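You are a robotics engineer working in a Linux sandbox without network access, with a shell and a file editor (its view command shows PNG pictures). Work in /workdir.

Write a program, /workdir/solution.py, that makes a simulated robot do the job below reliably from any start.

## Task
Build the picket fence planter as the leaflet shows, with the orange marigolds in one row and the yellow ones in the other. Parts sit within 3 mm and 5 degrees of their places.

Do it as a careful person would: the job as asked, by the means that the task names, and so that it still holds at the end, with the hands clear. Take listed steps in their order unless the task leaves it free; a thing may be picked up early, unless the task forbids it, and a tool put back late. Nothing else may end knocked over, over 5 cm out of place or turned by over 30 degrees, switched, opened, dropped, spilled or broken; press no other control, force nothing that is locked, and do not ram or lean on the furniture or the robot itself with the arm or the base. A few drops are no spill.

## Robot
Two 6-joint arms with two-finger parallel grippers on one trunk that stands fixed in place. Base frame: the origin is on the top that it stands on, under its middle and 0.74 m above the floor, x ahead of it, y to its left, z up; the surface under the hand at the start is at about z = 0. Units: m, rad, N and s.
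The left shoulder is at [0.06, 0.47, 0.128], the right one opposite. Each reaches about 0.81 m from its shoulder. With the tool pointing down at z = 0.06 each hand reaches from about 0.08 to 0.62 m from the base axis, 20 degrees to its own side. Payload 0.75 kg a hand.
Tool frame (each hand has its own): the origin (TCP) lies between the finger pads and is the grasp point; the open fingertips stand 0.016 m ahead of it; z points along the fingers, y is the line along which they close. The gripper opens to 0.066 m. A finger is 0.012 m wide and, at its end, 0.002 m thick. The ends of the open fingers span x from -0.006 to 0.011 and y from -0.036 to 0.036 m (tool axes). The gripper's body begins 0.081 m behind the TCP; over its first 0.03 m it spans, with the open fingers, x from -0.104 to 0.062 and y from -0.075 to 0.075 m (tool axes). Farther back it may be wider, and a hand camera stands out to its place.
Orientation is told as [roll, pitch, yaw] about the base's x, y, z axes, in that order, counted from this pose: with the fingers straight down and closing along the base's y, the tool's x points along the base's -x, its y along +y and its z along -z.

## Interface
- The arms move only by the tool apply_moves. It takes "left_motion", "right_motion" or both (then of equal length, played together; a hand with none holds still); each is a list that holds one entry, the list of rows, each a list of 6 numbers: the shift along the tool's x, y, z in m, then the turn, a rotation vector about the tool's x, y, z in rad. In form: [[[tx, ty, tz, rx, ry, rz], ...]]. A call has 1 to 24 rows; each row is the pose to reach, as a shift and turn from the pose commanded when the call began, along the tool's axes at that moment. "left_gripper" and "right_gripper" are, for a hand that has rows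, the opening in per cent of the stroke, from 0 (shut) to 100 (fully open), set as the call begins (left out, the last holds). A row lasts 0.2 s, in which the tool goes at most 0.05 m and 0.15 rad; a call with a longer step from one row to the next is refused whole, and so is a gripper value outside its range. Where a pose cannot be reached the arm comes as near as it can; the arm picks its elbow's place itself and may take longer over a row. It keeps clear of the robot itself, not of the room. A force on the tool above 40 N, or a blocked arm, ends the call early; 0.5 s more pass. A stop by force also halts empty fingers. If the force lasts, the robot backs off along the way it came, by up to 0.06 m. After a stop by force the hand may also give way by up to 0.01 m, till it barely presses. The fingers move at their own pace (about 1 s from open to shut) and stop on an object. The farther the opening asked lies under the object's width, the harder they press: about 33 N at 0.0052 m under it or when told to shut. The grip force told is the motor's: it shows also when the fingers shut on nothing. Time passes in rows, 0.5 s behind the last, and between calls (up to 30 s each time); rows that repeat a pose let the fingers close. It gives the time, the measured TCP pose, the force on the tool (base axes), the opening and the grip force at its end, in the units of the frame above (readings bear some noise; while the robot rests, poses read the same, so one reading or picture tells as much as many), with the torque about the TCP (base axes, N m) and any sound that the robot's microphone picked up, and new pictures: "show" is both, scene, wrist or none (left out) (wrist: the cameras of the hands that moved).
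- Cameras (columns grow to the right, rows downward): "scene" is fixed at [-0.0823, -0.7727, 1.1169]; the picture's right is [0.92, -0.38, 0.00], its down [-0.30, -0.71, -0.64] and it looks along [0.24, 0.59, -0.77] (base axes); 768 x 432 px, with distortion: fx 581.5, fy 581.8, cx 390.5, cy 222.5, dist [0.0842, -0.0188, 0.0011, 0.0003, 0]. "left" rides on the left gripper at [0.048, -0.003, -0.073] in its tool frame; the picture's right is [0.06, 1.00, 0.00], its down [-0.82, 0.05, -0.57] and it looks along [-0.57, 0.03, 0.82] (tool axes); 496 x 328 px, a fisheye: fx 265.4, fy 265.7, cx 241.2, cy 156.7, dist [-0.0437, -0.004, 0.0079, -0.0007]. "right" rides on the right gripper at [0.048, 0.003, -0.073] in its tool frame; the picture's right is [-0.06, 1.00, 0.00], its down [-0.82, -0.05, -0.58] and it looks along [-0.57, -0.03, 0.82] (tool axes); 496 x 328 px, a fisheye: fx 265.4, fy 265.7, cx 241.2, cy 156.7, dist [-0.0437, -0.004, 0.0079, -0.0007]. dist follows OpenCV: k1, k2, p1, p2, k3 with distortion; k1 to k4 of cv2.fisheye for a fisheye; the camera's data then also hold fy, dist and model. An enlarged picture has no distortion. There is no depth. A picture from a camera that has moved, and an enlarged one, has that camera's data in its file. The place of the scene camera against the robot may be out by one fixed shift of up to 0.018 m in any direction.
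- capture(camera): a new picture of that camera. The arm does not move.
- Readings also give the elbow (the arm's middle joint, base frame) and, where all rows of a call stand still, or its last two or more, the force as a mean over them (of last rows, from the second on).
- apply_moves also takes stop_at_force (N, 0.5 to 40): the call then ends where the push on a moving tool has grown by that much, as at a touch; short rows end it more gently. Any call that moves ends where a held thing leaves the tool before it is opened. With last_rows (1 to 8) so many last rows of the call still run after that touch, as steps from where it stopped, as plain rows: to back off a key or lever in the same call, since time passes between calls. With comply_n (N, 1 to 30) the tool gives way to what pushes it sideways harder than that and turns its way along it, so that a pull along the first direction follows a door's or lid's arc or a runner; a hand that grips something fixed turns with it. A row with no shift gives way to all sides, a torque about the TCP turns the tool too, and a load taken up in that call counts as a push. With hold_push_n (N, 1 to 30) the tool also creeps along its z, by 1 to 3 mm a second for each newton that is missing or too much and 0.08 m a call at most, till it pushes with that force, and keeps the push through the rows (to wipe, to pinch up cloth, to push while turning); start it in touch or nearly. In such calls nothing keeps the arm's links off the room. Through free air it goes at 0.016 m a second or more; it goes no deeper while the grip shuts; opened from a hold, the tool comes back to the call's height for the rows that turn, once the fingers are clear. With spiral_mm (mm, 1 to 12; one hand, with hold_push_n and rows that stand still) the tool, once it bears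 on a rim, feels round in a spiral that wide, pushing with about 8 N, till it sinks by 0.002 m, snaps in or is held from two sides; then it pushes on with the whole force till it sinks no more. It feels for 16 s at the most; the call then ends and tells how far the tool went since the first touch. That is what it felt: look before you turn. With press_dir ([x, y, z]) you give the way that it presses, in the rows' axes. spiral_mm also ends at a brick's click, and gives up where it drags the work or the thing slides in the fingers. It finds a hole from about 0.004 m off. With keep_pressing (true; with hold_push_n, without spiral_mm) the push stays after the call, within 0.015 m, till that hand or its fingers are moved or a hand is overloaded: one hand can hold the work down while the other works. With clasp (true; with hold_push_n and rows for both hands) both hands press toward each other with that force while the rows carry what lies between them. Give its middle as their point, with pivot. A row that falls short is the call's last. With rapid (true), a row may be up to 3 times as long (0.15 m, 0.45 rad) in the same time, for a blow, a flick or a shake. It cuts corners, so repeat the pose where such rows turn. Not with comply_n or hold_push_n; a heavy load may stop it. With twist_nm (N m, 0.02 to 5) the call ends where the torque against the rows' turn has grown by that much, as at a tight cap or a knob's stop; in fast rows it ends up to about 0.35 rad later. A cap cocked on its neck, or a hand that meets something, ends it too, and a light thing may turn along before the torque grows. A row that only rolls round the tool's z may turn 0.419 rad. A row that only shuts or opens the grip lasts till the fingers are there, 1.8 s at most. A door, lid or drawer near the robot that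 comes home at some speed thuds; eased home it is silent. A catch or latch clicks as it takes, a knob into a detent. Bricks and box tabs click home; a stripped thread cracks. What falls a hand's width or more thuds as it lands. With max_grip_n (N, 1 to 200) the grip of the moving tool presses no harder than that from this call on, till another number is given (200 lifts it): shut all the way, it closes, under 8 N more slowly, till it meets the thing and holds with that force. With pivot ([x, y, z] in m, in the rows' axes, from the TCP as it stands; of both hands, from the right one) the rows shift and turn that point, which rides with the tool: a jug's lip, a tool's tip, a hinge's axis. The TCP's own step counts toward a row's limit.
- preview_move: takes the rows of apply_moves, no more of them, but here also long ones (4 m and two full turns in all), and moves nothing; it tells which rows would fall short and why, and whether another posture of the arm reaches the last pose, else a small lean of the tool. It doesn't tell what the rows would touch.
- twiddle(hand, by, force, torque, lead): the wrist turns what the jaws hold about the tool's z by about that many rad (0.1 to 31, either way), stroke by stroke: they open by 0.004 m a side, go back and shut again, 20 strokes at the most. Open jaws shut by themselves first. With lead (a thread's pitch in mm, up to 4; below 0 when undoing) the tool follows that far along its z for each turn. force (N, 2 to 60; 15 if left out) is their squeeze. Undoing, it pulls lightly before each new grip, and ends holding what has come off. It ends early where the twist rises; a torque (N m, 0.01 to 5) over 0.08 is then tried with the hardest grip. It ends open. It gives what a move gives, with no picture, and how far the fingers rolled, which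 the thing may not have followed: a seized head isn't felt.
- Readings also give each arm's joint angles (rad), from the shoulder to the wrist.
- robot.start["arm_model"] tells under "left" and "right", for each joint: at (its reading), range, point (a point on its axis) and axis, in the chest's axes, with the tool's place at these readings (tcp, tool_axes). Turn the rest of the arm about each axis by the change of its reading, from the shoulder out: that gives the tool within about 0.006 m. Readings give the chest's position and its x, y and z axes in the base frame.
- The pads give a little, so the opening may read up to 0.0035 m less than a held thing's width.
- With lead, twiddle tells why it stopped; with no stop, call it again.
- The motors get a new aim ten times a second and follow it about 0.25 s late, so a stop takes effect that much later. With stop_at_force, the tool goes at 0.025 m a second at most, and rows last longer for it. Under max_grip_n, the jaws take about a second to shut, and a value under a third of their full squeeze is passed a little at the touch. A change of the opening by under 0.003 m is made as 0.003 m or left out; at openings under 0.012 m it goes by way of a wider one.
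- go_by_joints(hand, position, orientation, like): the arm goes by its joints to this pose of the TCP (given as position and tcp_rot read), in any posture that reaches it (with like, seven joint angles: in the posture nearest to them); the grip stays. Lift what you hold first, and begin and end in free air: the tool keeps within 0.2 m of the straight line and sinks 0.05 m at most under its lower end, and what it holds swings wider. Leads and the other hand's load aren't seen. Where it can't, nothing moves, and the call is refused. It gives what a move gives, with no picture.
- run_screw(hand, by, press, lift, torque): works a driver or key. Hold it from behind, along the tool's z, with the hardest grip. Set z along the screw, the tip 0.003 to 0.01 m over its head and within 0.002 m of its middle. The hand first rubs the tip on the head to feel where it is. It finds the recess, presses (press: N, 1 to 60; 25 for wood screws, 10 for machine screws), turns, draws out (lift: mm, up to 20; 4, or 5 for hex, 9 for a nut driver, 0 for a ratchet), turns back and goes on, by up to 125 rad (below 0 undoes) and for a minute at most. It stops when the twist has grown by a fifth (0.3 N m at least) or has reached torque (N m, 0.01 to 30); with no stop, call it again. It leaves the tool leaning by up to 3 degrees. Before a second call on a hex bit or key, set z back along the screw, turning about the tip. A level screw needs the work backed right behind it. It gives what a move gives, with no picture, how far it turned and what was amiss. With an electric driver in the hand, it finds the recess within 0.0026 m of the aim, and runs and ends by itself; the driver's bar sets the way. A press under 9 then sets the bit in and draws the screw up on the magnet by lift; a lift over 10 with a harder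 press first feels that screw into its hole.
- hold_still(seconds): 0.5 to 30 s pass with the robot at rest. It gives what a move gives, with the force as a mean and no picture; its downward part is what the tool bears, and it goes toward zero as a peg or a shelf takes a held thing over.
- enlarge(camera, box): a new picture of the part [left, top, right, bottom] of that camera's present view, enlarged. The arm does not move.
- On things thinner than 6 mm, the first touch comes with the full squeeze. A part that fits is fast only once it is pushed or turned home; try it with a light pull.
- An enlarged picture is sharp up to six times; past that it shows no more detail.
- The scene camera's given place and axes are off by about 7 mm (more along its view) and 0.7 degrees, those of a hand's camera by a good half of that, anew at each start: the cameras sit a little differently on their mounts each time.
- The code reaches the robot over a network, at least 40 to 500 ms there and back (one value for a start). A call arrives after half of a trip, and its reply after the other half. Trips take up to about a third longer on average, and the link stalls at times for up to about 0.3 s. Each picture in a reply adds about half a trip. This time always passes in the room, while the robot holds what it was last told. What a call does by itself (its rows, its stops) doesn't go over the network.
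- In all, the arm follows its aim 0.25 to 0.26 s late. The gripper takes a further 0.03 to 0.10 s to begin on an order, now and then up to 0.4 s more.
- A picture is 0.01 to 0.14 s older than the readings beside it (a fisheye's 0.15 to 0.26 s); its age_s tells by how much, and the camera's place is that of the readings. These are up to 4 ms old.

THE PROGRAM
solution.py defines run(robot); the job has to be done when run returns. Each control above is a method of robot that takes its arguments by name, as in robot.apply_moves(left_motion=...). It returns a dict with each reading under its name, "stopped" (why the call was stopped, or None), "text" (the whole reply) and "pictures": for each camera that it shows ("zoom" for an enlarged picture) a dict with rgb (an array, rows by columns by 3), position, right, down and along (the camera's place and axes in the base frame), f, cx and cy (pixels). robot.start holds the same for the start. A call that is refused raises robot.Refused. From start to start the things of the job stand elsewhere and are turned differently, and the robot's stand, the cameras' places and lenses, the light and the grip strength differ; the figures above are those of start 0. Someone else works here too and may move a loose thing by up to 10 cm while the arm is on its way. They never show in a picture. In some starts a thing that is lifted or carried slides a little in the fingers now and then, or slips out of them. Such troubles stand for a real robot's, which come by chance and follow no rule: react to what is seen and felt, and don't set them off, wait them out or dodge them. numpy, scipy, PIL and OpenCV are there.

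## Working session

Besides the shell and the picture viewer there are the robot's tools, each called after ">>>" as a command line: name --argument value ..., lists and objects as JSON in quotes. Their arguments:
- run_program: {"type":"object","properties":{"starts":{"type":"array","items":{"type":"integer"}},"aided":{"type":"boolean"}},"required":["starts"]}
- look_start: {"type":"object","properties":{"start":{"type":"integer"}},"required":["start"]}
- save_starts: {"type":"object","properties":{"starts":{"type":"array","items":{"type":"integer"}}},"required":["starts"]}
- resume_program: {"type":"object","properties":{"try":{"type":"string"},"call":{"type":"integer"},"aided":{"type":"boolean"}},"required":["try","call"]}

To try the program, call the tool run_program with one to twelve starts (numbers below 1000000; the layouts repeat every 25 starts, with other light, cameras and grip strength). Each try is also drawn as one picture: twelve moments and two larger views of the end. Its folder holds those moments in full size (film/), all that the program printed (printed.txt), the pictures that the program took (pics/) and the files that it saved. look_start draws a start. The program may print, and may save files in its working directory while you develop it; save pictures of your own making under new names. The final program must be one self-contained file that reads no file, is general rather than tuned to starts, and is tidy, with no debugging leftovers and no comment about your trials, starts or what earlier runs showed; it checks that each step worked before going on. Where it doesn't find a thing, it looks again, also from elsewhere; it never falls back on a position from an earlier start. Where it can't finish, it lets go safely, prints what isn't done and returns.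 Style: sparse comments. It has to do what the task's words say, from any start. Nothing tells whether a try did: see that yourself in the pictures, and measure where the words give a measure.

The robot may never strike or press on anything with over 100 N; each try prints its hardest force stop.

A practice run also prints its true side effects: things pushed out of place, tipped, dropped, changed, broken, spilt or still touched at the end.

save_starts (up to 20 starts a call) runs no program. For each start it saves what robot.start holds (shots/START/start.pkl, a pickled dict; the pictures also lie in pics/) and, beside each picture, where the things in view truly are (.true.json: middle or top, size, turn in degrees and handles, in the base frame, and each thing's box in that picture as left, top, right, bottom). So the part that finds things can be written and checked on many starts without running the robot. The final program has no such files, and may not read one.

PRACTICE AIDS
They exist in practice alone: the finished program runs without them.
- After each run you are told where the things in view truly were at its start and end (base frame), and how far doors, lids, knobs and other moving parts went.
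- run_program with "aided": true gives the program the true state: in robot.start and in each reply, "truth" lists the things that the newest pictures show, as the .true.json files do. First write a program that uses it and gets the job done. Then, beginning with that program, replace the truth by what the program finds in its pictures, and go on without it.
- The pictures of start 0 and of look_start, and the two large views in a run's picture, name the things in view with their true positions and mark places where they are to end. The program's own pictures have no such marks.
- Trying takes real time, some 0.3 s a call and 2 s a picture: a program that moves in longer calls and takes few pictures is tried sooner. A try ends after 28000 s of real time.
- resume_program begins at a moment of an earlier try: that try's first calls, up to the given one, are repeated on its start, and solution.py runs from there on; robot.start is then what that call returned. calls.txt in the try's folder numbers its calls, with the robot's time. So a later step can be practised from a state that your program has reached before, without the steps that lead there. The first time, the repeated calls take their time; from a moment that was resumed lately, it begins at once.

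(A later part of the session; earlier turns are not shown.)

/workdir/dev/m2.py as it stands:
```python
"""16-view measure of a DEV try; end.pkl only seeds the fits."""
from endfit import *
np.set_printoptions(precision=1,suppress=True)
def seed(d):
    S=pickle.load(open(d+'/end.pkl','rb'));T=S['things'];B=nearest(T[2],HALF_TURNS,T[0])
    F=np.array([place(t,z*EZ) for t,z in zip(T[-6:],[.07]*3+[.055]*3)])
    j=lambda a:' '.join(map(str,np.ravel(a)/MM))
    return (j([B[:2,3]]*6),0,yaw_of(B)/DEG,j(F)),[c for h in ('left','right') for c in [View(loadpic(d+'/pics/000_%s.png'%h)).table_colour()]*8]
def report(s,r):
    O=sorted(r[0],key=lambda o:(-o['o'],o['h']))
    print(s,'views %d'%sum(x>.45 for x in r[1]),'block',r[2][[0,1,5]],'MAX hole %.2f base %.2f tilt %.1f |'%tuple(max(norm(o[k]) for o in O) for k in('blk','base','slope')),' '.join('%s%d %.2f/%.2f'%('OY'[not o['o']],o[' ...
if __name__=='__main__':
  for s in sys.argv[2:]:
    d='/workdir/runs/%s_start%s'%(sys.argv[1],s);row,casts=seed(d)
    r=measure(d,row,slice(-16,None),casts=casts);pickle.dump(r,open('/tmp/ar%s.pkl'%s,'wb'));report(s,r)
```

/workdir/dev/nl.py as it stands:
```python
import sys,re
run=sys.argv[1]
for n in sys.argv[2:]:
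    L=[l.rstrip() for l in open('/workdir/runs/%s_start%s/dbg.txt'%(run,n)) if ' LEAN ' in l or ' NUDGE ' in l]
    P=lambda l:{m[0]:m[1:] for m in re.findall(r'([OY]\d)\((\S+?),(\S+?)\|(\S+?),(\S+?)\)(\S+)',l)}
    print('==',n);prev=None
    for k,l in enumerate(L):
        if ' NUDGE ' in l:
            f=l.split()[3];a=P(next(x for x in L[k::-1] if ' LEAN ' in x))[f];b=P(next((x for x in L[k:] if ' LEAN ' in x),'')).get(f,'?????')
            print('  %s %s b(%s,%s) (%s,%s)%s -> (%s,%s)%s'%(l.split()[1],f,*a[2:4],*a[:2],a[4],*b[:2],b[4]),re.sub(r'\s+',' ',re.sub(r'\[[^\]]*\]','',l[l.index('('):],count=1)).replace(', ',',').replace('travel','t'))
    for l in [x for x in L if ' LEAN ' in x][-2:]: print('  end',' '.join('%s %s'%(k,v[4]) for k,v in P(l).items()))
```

```bash
cd /workdir; python dev/nl.py 055 231 $(seq 237 247) 2>&1 | cut -c1-220
```

```text
== 231
  c885 Y2 b(0.2,0.6) (-3.9,4.4)3.02 -> (0.3,4.4)2.79 (1,0.2,-72,0.1) t 4.7 [-0.1 0.3 0.1 0. 0.2 1.2 1.3 1.2]
  c931 Y0 b(0.3,-0.7) (3.7,-4.3)3.35 -> (3.7,1.6)2.42 (1,0.4,-36,-0.3) t 4.4 [0. 0.1 0.1 0.3 0.1 0.5 3.6 5.6]
  c962 O3 b(0.1,1.0) (-5.9,5.3)4.45 -> (2.3,5.5)3.94 (0,0.2,-48,0.3) t 6.9 [-0.1 -0.6 2.2 7.7]
  c1004 Y2 b(0.5,0.7) (0.1,4.6)2.89 -> (3.6,-3.5)2.80 (1,0.2,-72,0.1) t 4.7 [-0.2 -0.3 -0.3 -0.1 0.3 1.1 2.3 7.8]
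  c1047 Y1 b(0.8,-0.1) (4.0,-3.5)3.21 -> (4.5,-3.3)3.16 (1,0.55,-36,-0.3) t 1.9 [-0.1 -0.1 -0.1 -0.1 -0.1 -0.1 -0.1 1.4]
  c1088 Y1 b(0.7,0.0) (4.5,-3.3)3.16 -> (4.2,-3.4)3.27 (1,0.55,-36,-0.3) t 1.7 [-0. -0.2 0.2 -0. 0.2 0.2 0.1 0. ]
  c1126 Y1 b(0.9,0.0) (4.2,-3.4)3.27 -> (-1.1,-3.6)2.00 (0,0.55,24,0.2) t 3.9 [-0.2 0.1 0.1 1.6 3.4 4.1]
  c1212 Y0 b(0.9,-0.4) (4.1,1.6)2.85 -> (-0.8,3.3)1.86 (0,0.2,72,0.1) t 4.5 [-0. -0.2 0.1 0.1 0.4 4.8]
  c1258 O5 b(0.5,-0.4) (4.5,-5.1)3.94 -> (-2.1,-5.1)2.94 (0,0.0,60,-0.2) t 5.7 [0.2 0.1 0.1 0.6 5.1 5.1 6.7]
  c1295 O3 b(0.5,0.7) (3.5,5.7)4.17 -> (-4.1,5.3)3.83 (0,0.0,12,-0.4) t 4.7 [0.2 0.2 0. 0.3 0.6 7.1]
  c1328 O3 b(0.5,1.0) (-4.1,5.3)3.83 -> (-4.4,-1.1)2.40 (1,0.0,0,0.0) t 6.4 [ 0. -0.3 1.7 6.5]
  c1358 O5 b(0.5,-0.3) (-2.4,-5.0)2.94 -> (-3.1,0.9)1.94 (1,0.0,24,0.0) t 6.2 [ 0. -0.1 1.1 6.5]
  c1389 O4 b(0.6,0.4) (-3.4,-6.1)3.36 -> (-3.5,1.2)2.13 (1,0.0,-12,0.0) t 7.1 [-0.1 0.8 2.3 7.3]
  end O3 2.53 O4 2.13 O5 1.83 Y0 1.88 Y1 1.98 Y2 2.11
  end O3 2.47 O4 2.17 O5 1.84 Y0 1.87 Y1 2.09 Y2 2.07
== 237
  c833 O1 b(-0.7,0.4) (5.4,-5.9)3.79 -> (-2.1,-5.4)3.21 (0,0.55,0,0.0) t 5.4 [-0.1 -0.1 6.3]
  c869 O1 b(-0.7,0.1) (-2.1,-5.4)3.21 -> (5.5,-5.7)3.77 (0,0.55,0,-0.2) t 2.6 [0. 0. 0.1 0.2 0.1 6.2]
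  c900 O1 b(-0.8,0.2) (5.5,-5.7)3.77 -> (-1.6,-5.7)3.09 (0,0.55,0,0.0) t 5.5 [0.1 0. 0.1 6. ]
  c936 O0 b(-0.7,0.4) (5.9,5.2)3.75 -> (-3.2,5.4)3.85 (0,0.2,36,0.3) t 6.9 [ 0. -0.2 6.6 6.8 6.9 8.6]
  c969 O0 b(-0.7,0.3) (-3.2,5.4)3.85 -> (4.1,5.4)3.33 (0,0.0,0,0.4) t 4.4 [ 0.1 0.1 0. -0. 7.4]
  c1007 O0 b(-0.7,0.3) (4.1,5.4)3.33 -> (5.5,-1.9)2.91 (1,0.0,-12,0.0) t 6.5 [0.1 0. 1.3 6.1 6. 6. 6.9]
  c1038 O0 b(-0.7,0.3) (5.5,-1.9)2.91 -> (-1.8,-3.0)2.36 (0,0.2,-12,0.4) t 6.5 [-0.1 -0. 7. ]
  c1075 O1 b(-0.7,0.1) (-1.6,-5.4)3.06 -> (-1.9,3.3)2.80 (1,0.0,0,0.0) t 6.5 [0. 1.3 6.5 6.5 6.5 8.4]
  c1109 O1 b(-0.7,0.2) (-1.9,3.3)2.80 -> (-1.8,-4.0)2.75 (1,0.0,-12,0.2) t 4.4 [0.1 0.1 0.2 0.4 7.3]
  c1139 O2 b(-0.7,-0.1) (-1.0,5.9)3.16 -> (-1.4,-1.6)2.08 (1,0.0,0,0.0) t 7.0 [-0.3 1.4 7.3]
  end O0 2.36 O1 2.69 O2 2.08 Y3 2.62 Y4 2.49 Y5 2.39
  end O0 2.46 O1 2.77 O2 2.18 Y3 2.78 Y4 2.70 Y5 2.39
== 238
  c833 Y4 b(1.0,0.5) (3.9,-3.9)3.18 -> (-2.4,-4.1)2.35 (0,0.55,12,0.2) t 3.6 [0.1 0.2 0.1 5.3]
  c874 Y3 b(1.0,0.2) (3.7,-4.2)3.23 -> (4.0,1.3)3.10 (1,0.0,36,0.0) t 2.9 [-0. 0.2 0.2 0.1 0.1 2.4 5.4]
  c909 Y3 b(0.9,0.3) (4.0,1.3)3.10 -> (-3.7,2.0)2.16 (0,0.0,36,0.3) t 4.6 [0. 0. 0. 0.1 7.5]
  c953 O1 b(0.7,0.6) (6.1,5.5)4.75 -> (-4.1,5.5)3.49 (0,0.55,-12,-0.0) t 5.9 [-0.2 -0.1 0. 0.4 4.7 4.6 5.1 8.6]
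  c992 O1 b(0.8,0.6) (-4.1,5.5)3.49 -> (-5.0,-2.1)2.79 (1,0.0,0,0.0) t 6.7 [0.1 0. 0.4 2.3 6.5 6.5 7.1]
  c1033 O2 b(0.8,0.3) (-5.5,-5.9)3.83 -> (5.4,-5.7)4.16 (0,0.2,36,0.3) t 6.5 [-0.1 -0.1 -0.1 0.6 6. 5.9 10.1]
  c1075 O0 b(0.8,0.9) (-5.4,6.1)4.09 -> (-0.0,6.1)3.68 (0,0.0,0,-0.4) t 6.5 [ 0.1 0.1 0.2 -0. 0.9 4.3 4.2 4.9]
  c1115 O2 b(0.8,0.3) (5.2,-6.2)4.14 -> (-2.7,-6.0)3.21 (0,0.0,-12,-0.4) t 6.3 [ 0.2 -0. 0. 0.1 5.5 5.6 5.5 7.7]
  c1152 O1 b(0.7,0.6) (-5.1,-3.0)2.99 -> (-0.4,-5.3)2.65 (0,0.55,0,0.0) t 5.2 [0. 0.3 0.1 0. 2.1 5.2]
  c1191 O1 b(0.8,0.6) (-0.4,-5.3)2.65 -> (-5.7,1.5)2.94 (1,0.0,48,-0.0) t 6.5 [0.1 0.1 0. 6. 6. 6.5 7. ]
  c1224 O1 b(0.8,0.6) (-5.7,1.5)2.94 -> (0.8,4.2)3.22 (0,0.55,0,0.0) t 5.7 [-0.2 -0.1 1.3 3.4 6.9]
  c1262 O2 b(0.8,0.3) (-3.2,-6.1)3.31 -> (-3.7,2.0)2.34 (1,0.0,-36,-0.0) t 7.1 [-0.1 -0. 0.4 1.9 6.9 6.8 7.5]
  c1298 O1 b(0.8,0.5) (1.0,4.5)3.26 -> (0.2,-2.6)1.69 (1,0.0,24,0.0) t 5.7 [-0.1 -0.1 0.9 6.7]
  c1329 O0 b(0.7,0.9) (1.6,6.0)4.16 -> (1.9,-0.9)1.99 (1,0.0,0,0.0) t 7.1 [0. 1.4 1.9 7.4]
  end O0 1.99 O1 1.64 O2 2.35 Y3 2.20 Y4 2.37 Y5 2.69
  end O0 1.97 O1 1.72 O2 2.31 Y3 2.13 Y4 2.34 Y5 2.73
== 239
  c886 O4 b(-0.5,0.7) (-5.6,-5.6)3.77 -> (1.6,-5.5)2.86 (0,0.55,12,-0.2) t 5.6 [0.2 0.1 0.1 5.4 5.3 5.3 6.2]
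  c927 O5 b(-0.3,0.8) (-5.6,6.0)4.73 -> (5.3,6.0)4.20 (0,0.2,-36,-0.2) t 6.6 [-0.3 6.2 6.2 6. 6.1 9.9]
  c961 O5 b(-0.3,0.7) (5.3,6.0)4.20 -> (-2.4,6.4)3.84 (0,0.2,48,0.3) t 6.4 [-0.2 -0.2 -0. 0.5 7.1]
  c998 O3 b(-0.3,0.2) (4.2,-6.0)3.52 -> (-2.7,-6.3)3.22 (0,0.0,0,-0.4) t 5.3 [ 0. -0. 0. 2.4 2.5 6.6]
  c1033 O3 b(-0.3,0.5) (-2.7,-6.3)3.22 -> (-2.9,1.5)2.35 (1,0.0,0,0.0) t 7.1 [-0.3 0.2 2.3 7.6]
  c1074 O5 b(-0.3,0.7) (-2.7,6.3)3.94 -> (-2.4,-1.9)1.95 (1,0.0,48,0.0) t 7.1 [1. 6.9 6.9 6.9 6.8 8. ]
  c1105 O4 b(-0.3,0.6) (1.7,-5.6)2.91 -> (2.0,1.1)1.85 (1,0.0,-12,-0.0) t 6.7 [1.4 6.8]
  end O3 2.45 O4 1.85 O5 2.02 Y0 2.64 Y1 2.39 Y2 2.53
  end O3 2.44 O4 1.95 O5 1.86 Y0 2.72 Y1 2.30 Y2 2.48
== 240
  c920 Y0 b(0.1,0.5) (-4.8,3.7)2.99 -> (3.8,3.6)3.07 (0,0.2,-12,0.4) t 4.7 [ 0.1 0.1 -0.2 -0.2 7.8]
  c954 Y0 b(0.2,0.6) (3.8,3.6)3.07 -> (3.9,-1.2)2.09 (1,0.2,12,0.2) t 4.0 [-0.1 -0. -0.2 -0.3 -0.3 4.3]
  c989 Y2 b(0.2,-0.4) (3.7,-3.4)2.85 -> (-1.1,-4.3)2.36 (0,0.0,-12,0.4) t 4.3 [0.3 0.1 0.2 0.1 0.1 4.8]
  c1026 O4 b(0.6,0.0) (-6.1,-5.9)3.95 -> (2.3,-5.3)3.34 (0,0.55,0,-0.2) t 5.9 [0.1 0.2 0.2 5.5 5.4 5.4 7. ]
  c1066 O5 b(0.5,0.4) (5.1,-5.7)3.77 -> (-4.7,-6.0)3.63 (0,0.2,-36,0.3) t 6.1 [-0.2 -0.3 -0.4 -0.3 5.8 5.8 5.9 9.2]
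  c1104 O3 b(0.5,-0.6) (5.4,5.8)3.77 -> (-3.5,6.0)3.37 (0,0.0,0,-0.4) t 6.5 [ 0.1 -0.2 0.5 -0.1 5. 5.2 5.1 8.4]
  c1142 O3 b(0.5,-0.6) (-3.5,6.0)3.37 -> (-3.7,-1.1)2.18 (1,0.0,0,0.0) t 7.1 [0.1 0.1 0. 1.2 7.1 7.1 7.2]
  c1178 O4 b(0.6,-0.2) (2.0,-5.2)3.39 -> (2.4,1.4)2.16 (1,0.0,0,0.0) t 6.4 [-0.3 0.2 5.7 5.7 5.6 6.8]
  c1210 O5 b(0.5,0.3) (-4.6,-6.1)3.62 -> (-5.7,1.0)2.85 (1,0.0,0,0.0) t 4.6 [-0. 0.1 0.1 1.2 7. ]
  c1248 O5 b(0.5,0.2) (-5.7,1.0)2.85 -> (1.8,1.8)2.32 (0,0.0,36,-0.3) t 6.8 [-0.2 -0.2 -0.1 0. 6.3 6.3 6.8 6.9]
  end O3 2.26 O4 2.22 O5 2.32 Y0 2.29 Y1 2.65 Y2 2.39
  end O3 2.29 O4 2.24 O5 2.32 Y0 2.09 Y1 2.60 Y2 2.46
== 241
  c793 O1 b(-0.8,0.7) (5.8,-5.4)3.78 -> (-1.4,-5.2)2.73 (0,0.55,0,0.0) t 5.8 [ 0.3 -0. 0. 6. ]
  c833 Y4 b(-0.9,0.7) (-0.9,3.1)2.95 -> (2.8,3.2)2.41 (0,0.55,36,0.3) t 1.1 [-0.1 -0.1 -0.1 -0.1 -0.1 -0.1 3.1]
  c871 Y3 b(-0.9,0.9) (-0.3,4.0)3.21 -> (0.2,-1.4)1.26 (1,0.0,24,0.0) t 4.6 [-0.3 -0.1 -0.2 0.2 4.9]
  c911 O2 b(-0.8,0.8) (-1.0,-6.1)2.96 -> (-0.9,3.4)3.22 (1,0.0,12,-0.0) t 7.1 [-0.3 0.6 6.8 6.8 6.8 6.7 9.3]
  c951 O1 b(-0.8,0.6) (-1.5,-5.4)2.83 -> (-1.7,2.8)2.98 (1,0.0,0,0.0) t 6.6 [-0. -0.2 0.4 6. 6. 5.9 5.9 7.8]
  c979 O0 b(-0.8,0.5) (5.3,6.2)3.78 -> (-2.2,6.2)3.81 (0,0.2,12,0.4) t 6.3 [ 0.1 -0. 6.9]
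  c1016 O1 b(-0.8,0.6) (-2.0,2.8)3.03 -> (-2.0,-4.3)2.54 (1,0.0,-24,0.0) t 4.0 [-0.2 -0.3 -0.2 6.6]
  c1045 O2 b(-0.8,0.9) (-1.0,3.6)3.35 -> (-0.9,-4.0)2.24 (1,0.0,-12,-0.0) t 4.8 [0.4 0.2 7.6]
  c1083 O0 b(-0.8,0.5) (-2.0,6.1)3.94 -> (-2.0,-1.9)2.24 (1,0.0,0,0.0) t 7.1 [-0. 0.7 6.6 6.6 6.4 7.5]
  end O0 2.24 O1 2.58 O2 2.29 Y3 2.14 Y4 2.46 Y5 2.63
  end O0 2.23 O1 2.59 O2 2.26 Y3 2.16 Y4 2.55 Y5 2.62
== 242
  c841 Y2 b(0.2,-0.9) (4.1,-3.8)3.43 -> (4.3,1.3)2.22 (1,0.2,72,0.1) t 4.2 [ 0.1 0. 0. -0. 2.3 4.5]
  c877 Y0 b(0.1,-1.0) (-4.2,-3.8)3.38 -> (-4.0,0.9)2.08 (1,0.0,36,-0.3) t 4.3 [-0. -0.1 -0.1 -0.1 -0.1 4.4]
  c914 O4 b(0.2,-1.0) (5.4,-5.8)4.66 -> (-1.2,-5.9)3.78 (0,0.55,0,0.2) t 5.4 [-0.2 -0.1 -0.1 -0.2 5.4 5.4]
  c946 O5 b(0.1,-0.9) (6.1,5.4)3.82 -> (-2.0,5.6)2.97 (0,0.2,48,0.3) t 7.0 [-0. -0. 7.7]
  c985 O5 b(0.1,-0.9) (-2.0,5.6)2.97 -> (3.3,-1.4)2.09 (1,0.0,-24,0.0) t 6.8 [0. 0.1 6.2 6.3 6.2 7.3]
  c1172 Y0 b(-1.0,-0.2) (-4.5,-3.2)3.48 -> (0.6,-3.5)1.95 (0,0.0,-24,-0.4) t 4.8 [0.1 0.2 0. 0.4 5.4]
  c1211 O3 b(-0.7,-1.0) (3.1,-5.2)3.65 -> (3.5,3.1)2.56 (1,0.0,-12,0.0) t 6.4 [0. 0.3 5.2 5.1 4.7 6.2 7.7]
  c1247 O3 b(-0.8,-1.0) (3.5,3.1)2.56 -> (-2.9,3.2)2.58 (0,0.0,0,-0.4) t 4.7 [-0. -0.1 -0.1 -0.1 5.8]
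  c1282 O3 b(-0.8,-0.9) (-2.9,3.2)2.58 -> (4.2,5.1)3.26 (0,0.2,-72,0.1) t 4.0 [-0. -0. -0.1 0. 7. ]
  c1316 O3 b(-0.8,-0.8) (4.2,5.1)3.26 -> (-3.5,5.8)3.33 (0,0.0,-24,-0.4) t 5.3 [-0.2 0.1 -0.1 -0.4 6.9]
  c1355 O3 b(-0.5,-1.2) (-3.5,5.8)3.33 -> (3.8,5.7)3.34 (0,0.2,60,-0.2) t 4.6 [ 0.2 0. 0.1 -0.3 -0.2 6.4]
  c1396 O3 b(-0.8,-0.9) (3.8,5.7)3.34 -> (5.0,-2.6)2.96 (1,0.0,-36,0.0) t 6.9 [ 0.2 0.3 -0.1 1.5 6.1 6.3 6.1 8.7]
  c1438 O4 b(-0.7,-0.6) (2.7,-5.2)3.22 -> (3.5,1.1)2.12 (1,0.0,-12,-0.0) t 6.4 [-0.1 -0. 1. 6.1 5.9 5.9 6.9]
  c1474 O3 b(-0.8,-0.8) (5.6,-3.4)3.26 -> (5.4,2.8)3.07 (1,0.2,-24,0.0) t 3.1 [-0. -0. -0. 5.9]
  c1508 O3 b(-0.7,-0.9) (5.4,2.8)3.07 -> (-2.4,0.2)2.17 (0,0.0,48,-0.3) t 6.6 [-0.1 -0.1 7.5]
  end O3 2.17 O4 2.02 O5 1.95 Y0 2.22 Y1 2.18 Y2 1.76
  end O3 2.20 O4 2.03 O5 1.90 Y0 1.94 Y1 2.11 Y2 1.79
== 243
  c884 Y5 b(0.1,0.6) (4.2,3.9)3.12 -> (4.4,-1.6)2.26 (1,0.0,0,-0.4) t 4.4 [-0.1 -0.1 -0.1 -0.1 0. 5. ]
  c920 O0 b(-0.3,0.8) (5.8,5.9)4.33 -> (-2.2,5.9)4.09 (0,0.55,-24,-0.0) t 5.8 [ 0.1 -0.2 3.8 4.5 5.3 6.6]
  c961 O1 b(-0.4,0.4) (-5.1,-5.9)3.77 -> (1.8,-6.2)3.06 (0,0.55,24,-0.4) t 5.2 [-0.1 -0.1 -0.2 -0.3 0.2 0.2 4.2 5.5]
  c1001 O2 b(-0.4,-0.2) (-4.7,5.2)3.59 -> (5.7,5.4)3.74 (0,0.2,-36,0.3) t 5.7 [ 0. -0.1 0.1 0.3 10. ]
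  c1040 O2 b(-0.4,-0.1) (5.7,5.4)3.74 -> (-0.7,5.5)2.75 (0,0.0,0,-0.4) t 6.8 [0.1 0. 0.1 0.1 6.6 6.8 6.7 7. ]
  c1078 O0 b(-0.4,0.8) (-1.8,5.7)3.90 -> (-2.5,-1.9)1.98 (1,0.0,36,0.0) t 6.9 [ 0. -0.1 5.5 5.5 5.5 7.7]
  c1110 O2 b(-0.4,-0.1) (-0.8,5.3)2.72 -> (6.1,-2.1)3.12 (1,0.0,-24,-0.0) t 6.5 [1. 7.]
  c1148 O2 b(-0.4,-0.1) (6.1,-2.1)3.12 -> (-1.7,-1.6)2.07 (0,0.0,0,0.4) t 7.1 [-0. -0. -0.2 0.2 0.3 7.6]
  c1185 O1 b(-0.4,0.4) (2.0,-5.9)3.06 -> (2.8,2.9)2.40 (1,0.0,-24,-0.0) t 7.1 [-0.1 0.4 6.6 6.9 6.9 6.7 8.8]
  end O0 1.94 O1 2.40 O2 2.08 Y3 2.59 Y4 2.33 Y5 2.36
  end O0 1.96 O1 2.41 O2 2.01 Y3 2.64 Y4 2.39 Y5 2.33
== 244
  c819 Y4 b(0.9,0.6) (4.2,3.8)3.75 -> (-1.5,3.8)2.54 (0,0.55,24,-0.2) t 3.9 [-0.2 -0.2 -0.1 -0. 1.3 4.7]
  c853 Y5 b(0.8,0.9) (3.0,1.5)3.08 -> (-3.4,-3.4)2.38 (0,0.2,36,-0.3) t 3.4 [ 0.1 0.1 -0.2 -0.2 -0. 6.6]
  c889 O0 b(0.7,0.9) (6.2,-5.2)3.90 -> (-1.5,-5.2)2.77 (0,0.2,-48,0.3) t 7.0 [-0.1 -0.1 0.8 5. 5. 7.3]
  c923 O2 b(0.8,0.6) (-5.0,6.0)3.83 -> (2.4,6.1)4.18 (0,0.2,-48,0.3) t 6.0 [-0.2 0.1 6.7]
  c959 O0 b(0.8,0.9) (-1.5,-5.2)2.76 -> (-1.4,1.6)2.14 (1,0.0,36,0.0) t 6.4 [-0.2 -0.3 0.9 6.8]
  c994 O1 b(0.8,0.8) (-1.9,5.3)3.43 -> (-2.5,-0.8)1.74 (1,0.0,36,-0.0) t 6.5 [0. 0.9 6.3 6.7]
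  c1038 O2 b(0.9,0.6) (2.2,6.1)4.08 -> (3.9,-3.1)2.94 (1,0.0,24,0.0) t 7.1 [-0.1 -0.7 7. 6.6 6.7 6.9 7. 8.8]
  c1075 O2 b(0.7,0.7) (3.9,-3.1)2.94 -> (-3.9,-3.6)2.80 (0,0.0,-24,-0.4) t 5.0 [-0.1 0. -0.1 -0.2 0.3 7.7]
  c1107 O2 b(0.8,0.8) (-3.9,-3.6)2.80 -> (-4.5,4.1)3.11 (1,0.0,-36,0.0) t 4.8 [-0.2 -0.1 -0.2 6.8]
  c1140 O2 b(0.7,0.6) (-4.5,4.1)3.11 -> (-5.0,-2.8)2.93 (1,0.0,-48,0.0) t 5.3 [0. 0.5 2.5 2.7 7.1]
  c1172 O2 b(0.7,0.7) (-5.0,-2.8)2.93 -> (-5.2,3.9)3.24 (1,0.0,-36,0.0) t 3.9 [-0.1 0.1 6.2]
  c1203 O2 b(0.8,0.7) (-5.2,3.9)3.24 -> (-5.1,-6.3)3.74 (1,0.0,0,0.2) t 5.1 [-0.2 -0.1 -0.1 9.4]
  c1239 O2 b(0.7,0.7) (-5.1,-6.3)3.74 -> (-5.2,1.9)2.82 (1,0.0,-12,0.2) t 7.1 [0.1 0.1 1.4 5.9 5.9 8.4]
  end O0 2.10 O1 1.71 O2 2.82 Y3 1.97 Y4 2.49 Y5 2.55
  end O0 2.14 O1 1.58 O2 2.99 Y3 1.85 Y4 2.62 Y5 2.47
== 245
  c749 O4 b(0.5,0.2) (5.1,5.4)4.05 -> (-1.1,5.7)2.88 (0,0.55,0,-0.2) t 5.2 [0. 0.1 0. 0.1 5.1 5.2]
  c791 O5 b(0.3,0.3) (5.8,5.4)4.24 -> (-2.9,5.0)3.24 (0,0.2,60,0.2) t 6.8 [-0. 0.2 -0. 6.3 6.6 6.5 8.2]
  c828 Y0 b(0.1,0.7) (-3.8,3.2)2.90 -> (-4.0,-2.5)2.35 (1,0.0,24,-0.0) t 3.7 [-0.1 -0. -0.1 -0.2 0.1 5.1]
  c864 O3 b(0.4,-0.3) (-5.2,-5.8)3.74 -> (3.1,-5.9)3.74 (0,0.2,36,0.3) t 6.2 [ 0.1 -0.1 0.2 1.5 8. ]
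  c901 O5 b(0.3,0.4) (-2.7,5.4)3.24 -> (-3.2,-1.4)2.09 (1,0.0,-12,-0.0) t 6.6 [ 0.3 0.1 -0.2 6. 6.1 6.1 6.6]
  c942 O3 b(0.5,-0.3) (3.0,-6.2)3.73 -> (3.5,3.5)2.81 (1,0.0,0,0.0) t 7.1 [-0. -0.2 0.9 6.1 6.1 6.5 6.9 9.2]
  c977 O3 b(0.2,0.0) (3.5,3.5)2.81 -> (-2.4,3.5)2.40 (0,0.0,-24,0.4) t 4.6 [-0. -0. -0.2 0.1 0.1 5.4]
  c1013 O4 b(0.4,0.1) (-1.0,5.9)2.94 -> (-1.2,-2.7)1.88 (1,0.0,0,0.0) t 7.1 [0.2 6.9 7. 6.9 6.9 8.9]
  end O3 2.53 O4 1.88 O5 2.04 Y0 2.43 Y1 2.62 Y2 2.54
  end O3 2.50 O4 1.94 O5 2.09 Y0 2.37 Y1 2.53 Y2 2.56
== 246
  c849 Y1 b(-0.5,-0.2) (-3.9,-4.0)3.19 -> (-4.2,1.0)2.65 (1,0.4,-12,0.4) t 4.1 [-0. -0. -0.2 -0.2 -0. 0.3 4.1]
  c890 Y2 b(-0.6,-0.2) (-3.7,3.8)2.86 -> (0.8,3.7)1.98 (0,0.2,60,-0.2) t 4.2 [-0. 0. 0. -0.1 4.3]
  c925 O5 b(-0.5,-0.2) (5.3,-6.0)3.80 -> (-1.8,-6.0)3.55 (0,0.2,-36,0.3) t 6.4 [-0.2 -0.2 0.8 6.4]
  c968 Y1 b(-0.6,-0.3) (-4.3,-3.9)3.33 -> (-4.1,0.4)2.55 (1,0.55,-36,0.3) t 3.6 [-0.5 -0.2 -0.1 -0.4 -0.2 -0.1 3. 2.9]
  c1011 O3 b(-0.5,-0.3) (5.7,-5.4)3.75 -> (-2.8,-5.5)3.70 (0,0.0,-48,-0.1) t 6.9 [0.1 0.1 2.1 6.7 6.7 6.7 8.5]
  c1049 Y0 b(-0.7,-0.2) (-4.0,2.5)2.91 -> (-3.9,-2.1)2.90 (1,0.0,24,-0.0) t 1.3 [-0. 0. 0.1 0. 4.5]
  c1084 Y0 b(-0.7,-0.2) (-3.9,-2.1)2.90 -> (-4.0,2.6)2.85 (1,0.0,24,-0.0) t 2.6 [-0.3 -0.4 -0.2 4.6]
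  c1126 Y0 b(-0.6,-0.1) (-4.0,2.6)2.85 -> (2.5,2.7)2.05 (0,0.0,-12,-0.4) t 4.5 [1. 1.1 1.1 1.2 1.1 1. 6.9]
  c1167 O3 b(-0.6,-0.3) (-2.9,-5.3)3.61 -> (4.2,-5.5)3.43 (0,0.0,72,0.1) t 4.1 [-0.1 -0.3 -0.1 -0.1 -0.2 1.3 7.6]
  c1213 O3 b(-0.6,-0.4) (4.2,-5.5)3.43 -> (5.0,1.7)2.70 (1,0.0,48,-0.0) t 6.7 [ 0.1 0. -0.1 1.5 6.4 6.4 6.4 7.4]
  c1255 O3 b(-0.6,-0.4) (5.0,1.7)2.70 -> (-0.5,-5.6)3.23 (0,0.0,48,-0.1) t 6.1 [0.5 0.5 0.8 0.5 5.8 5.7 5.6 5.7]
  c1296 O3 b(-0.6,-0.3) (-0.5,-5.6)3.23 -> (0.0,1.3)1.19 (1,0.0,36,-0.0) t 6.8 [0. 0.2 6.6 6.7 6.8]
  c1332 O4 b(-0.5,-0.3) (2.7,5.8)3.17 -> (3.1,-1.3)2.01 (1,0.0,24,0.0) t 7.0 [0.8 0.8 2.6 7.7]
  c1377 O5 b(-0.6,-0.1) (-1.9,-5.9)3.49 -> (-2.1,1.4)2.32 (1,0.0,24,0.0) t 7.1 [ 0. -0. 1.6 6.9 6.8 7. 7.4]
  end O3 2.78 O4 2.18 O5 2.32 Y0 2.10 Y1 2.79 Y2 2.02
  end O3 2.80 O4 2.16 O5 2.25 Y0 2.01 Y1 2.70 Y2 1.98
== 247
  c778 Y4 b(0.9,0.4) (3.4,4.0)3.40 -> (3.8,-1.4)2.70 (1,0.4,0,-0.4) t 4.1 [0.2 0.2 0.1 0.2 0.2 5.8]
  c816 Y5 b(0.8,0.2) (2.5,4.1)2.99 -> (-3.3,4.0)2.51 (0,0.2,24,-0.4) t 2.9 [ 0. -0. -0. -0.1 0.2 1.1 5. ]
  c851 O2 b(1.0,0.4) (-5.3,6.3)3.78 -> (1.8,6.1)3.96 (0,0.2,-12,0.4) t 6.3 [-0.2 0. 6.2 6.4]
  c933 Y4 b(1.0,0.5) (3.8,-1.6)2.86 -> (-1.6,-1.7)1.61 (0,0.55,-36,-0.2) t 3.5 [-0.1 -0.2 -0.2 -0.1 4.3]
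  c972 Y3 b(0.7,1.0) (-3.5,4.3)3.11 -> (-3.7,-0.6)1.96 (1,0.0,12,0.0) t 4.8 [-0. 0. 0.2 2.1 5.1]
  c1051 O0 b(0.7,0.3) (4.4,5.4)4.07 -> (-3.5,5.4)3.32 (0,0.2,-36,-0.3) t 5.4 [ 0.1 0. -0. 1. 4.7 4.7 7.1]
  c1089 O0 b(0.6,0.5) (-3.5,5.4)3.32 -> (-3.8,-1.4)2.25 (1,0.0,48,-0.0) t 6.5 [-0.1 -0.1 0.2 0.3 4.3 6.2 6.6]
  c1124 O1 b(0.8,0.4) (-2.7,-4.7)2.80 -> (-3.5,1.0)2.08 (1,0.0,12,-0.0) t 5.8 [0.3 0.3 5.3 5.6 5.6 6.2]
  c1160 O2 b(0.7,0.7) (1.8,6.1)3.97 -> (1.5,-1.6)1.93 (1,0.0,12,0.0) t 7.1 [-0. 0. 0.7 2.2 8. ]
  end O0 2.25 O1 2.27 O2 1.93 Y3 2.03 Y4 1.60 Y5 2.66
  end O0 2.32 O1 2.26 O2 1.98 Y3 1.94 Y4 1.51 Y5 2.67
```

```bash
cd /workdir/dev; nproc; (python m2.py 055 231 237 238 239 240 241 > /tmp/m55a.txt 2>&1 &) ; python m2.py 055 242 243 244 245 246 247 > /tmp/m55b.txt 2>&1; sleep 15; cat /tmp/m55a.txt /tmp/m55b.txt
```

```text
2
231 views 16 block [  0.8   0.1 -10.9] MAX hole 2.58 base 1.81 tilt 3.1 | O3 2.58/1.72 O4 2.08/1.77 O5 1.80/1.18 Y0 1.98/0.95 Y1 2.17/1.81 Y2 1.86/1.35
237 views 16 block [-0.8  0.1  3.8] MAX hole 2.69 base 2.51 tilt 4.4 | O0 1.94/2.23 O1 2.14/2.51 O2 1.20/1.85 Y3 2.69/2.15 Y4 2.58/2.25 Y5 2.25/2.30
238 views 16 block [0.9 0.5 6.7] MAX hole 2.51 base 2.90 tilt 3.6 | O0 1.58/1.90 O1 1.38/1.43 O2 2.29/1.98 Y3 2.11/1.68 Y4 2.20/1.28 Y5 2.51/2.90
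239 views 16 block [-0.3  0.7  5.5] MAX hole 2.53 base 2.68 tilt 4.2 | O3 1.91/2.25 O4 1.60/1.81 O5 1.76/1.60 Y0 2.16/2.68 Y1 2.37/1.57 Y2 2.53/1.94
240 views 16 block [ 0.5 -0.2 10.5] MAX hole 2.62 base 2.49 tilt 3.9 | O3 2.06/2.16 O4 1.87/2.31 O5 1.79/2.43 Y0 2.26/2.42 Y1 2.62/2.49 Y2 1.94/2.40
241 views 16 block [-0.9  0.7 -5.3] MAX hole 2.52 base 2.59 tilt 4.2 | O0 1.59/2.17 O1 2.38/2.59 O2 2.01/1.95 Y3 1.28/2.31 Y4 2.32/2.57 Y5 2.52/2.48
242 views 16 block [-1.  -0.6  6.5] MAX hole 2.25 base 2.20 tilt 3.1 | O3 1.31/2.20 O4 2.08/1.10 O5 1.99/1.47 Y0 2.04/2.02 Y1 2.25/1.99 Y2 1.71/0.43
243 views 16 block [-0.2  0.3 11.2] MAX hole 2.59 base 2.42 tilt 4.0 | O0 1.93/1.78 O1 2.29/2.37 O2 1.48/1.91 Y3 2.59/2.28 Y4 2.32/2.42 Y5 2.21/1.92
244 views 16 block [0.9 0.8 1.9] MAX hole 2.97 base 2.74 tilt 3.9 | O0 1.66/2.01 O1 1.61/0.59 O2 2.97/2.74 Y3 1.65/0.59 Y4 2.13/2.52 Y5 2.26/1.06
245 views 16 block [0.3 0.3 7.5] MAX hole 3.03 base 2.82 tilt 3.5 | O3 2.36/2.00 O4 1.96/1.62 O5 2.01/1.42 Y0 2.51/2.02 Y1 3.03/2.82 Y2 2.62/2.68
246 views 16 block [-0.7 -0.3  2.1] MAX hole 2.87 base 2.68 tilt 3.2 | O3 2.87/2.09 O4 2.04/1.75 O5 1.71/2.22 Y0 2.11/1.47 Y1 1.95/2.68 Y2 1.88/1.28
247 views 16 block [ 0.7  0.6 -4.9] MAX hole 2.82 base 2.67 tilt 4.0 | O0 2.18/1.33 O1 2.04/1.68 O2 1.41/1.79 Y3 1.80/1.00 Y4 1.42/0.49 Y5 2.82/2.67
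```

```bash
cd /workdir; ls runs | grep 055 | head -20; for s in 231 238 240 241 242 243 246 247; do echo == $s; grep -n TROUBLE runs/055_start$s/dbg.txt | cut -c1-200; cat runs/055_start$s/printed.txt | tail -8; done
```

```text
055_start231
055_start237
055_start238
055_start239
055_start240
055_start241
055_start242
055_start243
055_start244
055_start245
055_start246
055_start247
== 231
94: 304 c141 TROUBLE the stem block does not sit in its place ['insert', '_check', 'check']
963:2213 c1166 TROUBLE the orange marigold is not where it was ['finish', '_n', 'nudge', '_h', 'head_shift']
Setback: the stem block does not sit in its place
Setback: the orange marigold is not where it was
== 238
104: 378 c162 TROUBLE the stem block is not seen in the hand ['advance', 'deliver', 'insert', 'measure_load']
Setback: the stem block is not seen in the hand
== 240
23: 165 c81 TROUBLE the two cameras do not agree on where the base and the stem block are ['run', 'build', 'recover', '_c', 'calibrate']
495:1219 c666 TROUBLE the orange marigold does not go in ['build', 'advance', 'deliver', 'insert']
Setback: the two cameras do not agree on where the base and the stem block are
Setback: the orange marigold does not go in
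== 241
438: 930 c545 TROUBLE the yellow marigold is not where it was ['build', 'advance', 'fetch', 'pick_up', 'locate']
Setback: the yellow marigold is not where it was
== 242
828:1943 c997 TROUBLE the yellow marigold does not sit in its place ['advance', 'finish', '_check', 'check']
831:1943 c997 TROUBLE there is no way to take the yellow marigold ['run', 'run', 'build', 'advance', 'fetch']
879:2120 c1087 TROUBLE the left arm stopped: out of reach ['insert', 'follow', 'play']
Setback: the yellow marigold does not sit in its place
Setback: there is no way to take the yellow marigold
Setback: the left arm stopped: out of reach
== 243
25: 196 c81 TROUBLE the two cameras do not agree on where the base and the stem block are ['run', 'build', 'recover', '_c', 'calibrate']
Setback: the two cameras do not agree on where the base and the stem block are
== 246
55: 215 c103 TROUBLE the right arm stopped: stopped in row 6 (right hand): the held thing left the tool; the commanded pose is now the measured one ['go', 'reach', 'travel', 'follow', 'play']
Setback: the right arm stopped: stopped in row 6 (right hand): the held thing left the tool; the commanded pose is now the measured one
== 247
726:1570 c889 TROUBLE the orange marigold is not where it was ['finish', '_n', 'nudge', '_h', 'head_shift']
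824:1744 c1007 TROUBLE the orange marigold is not where it was ['finish', '_n', 'nudge', '_h', 'head_shift']
Setback: the orange marigold is not where it was
Setback: the orange marigold is not where it was
```

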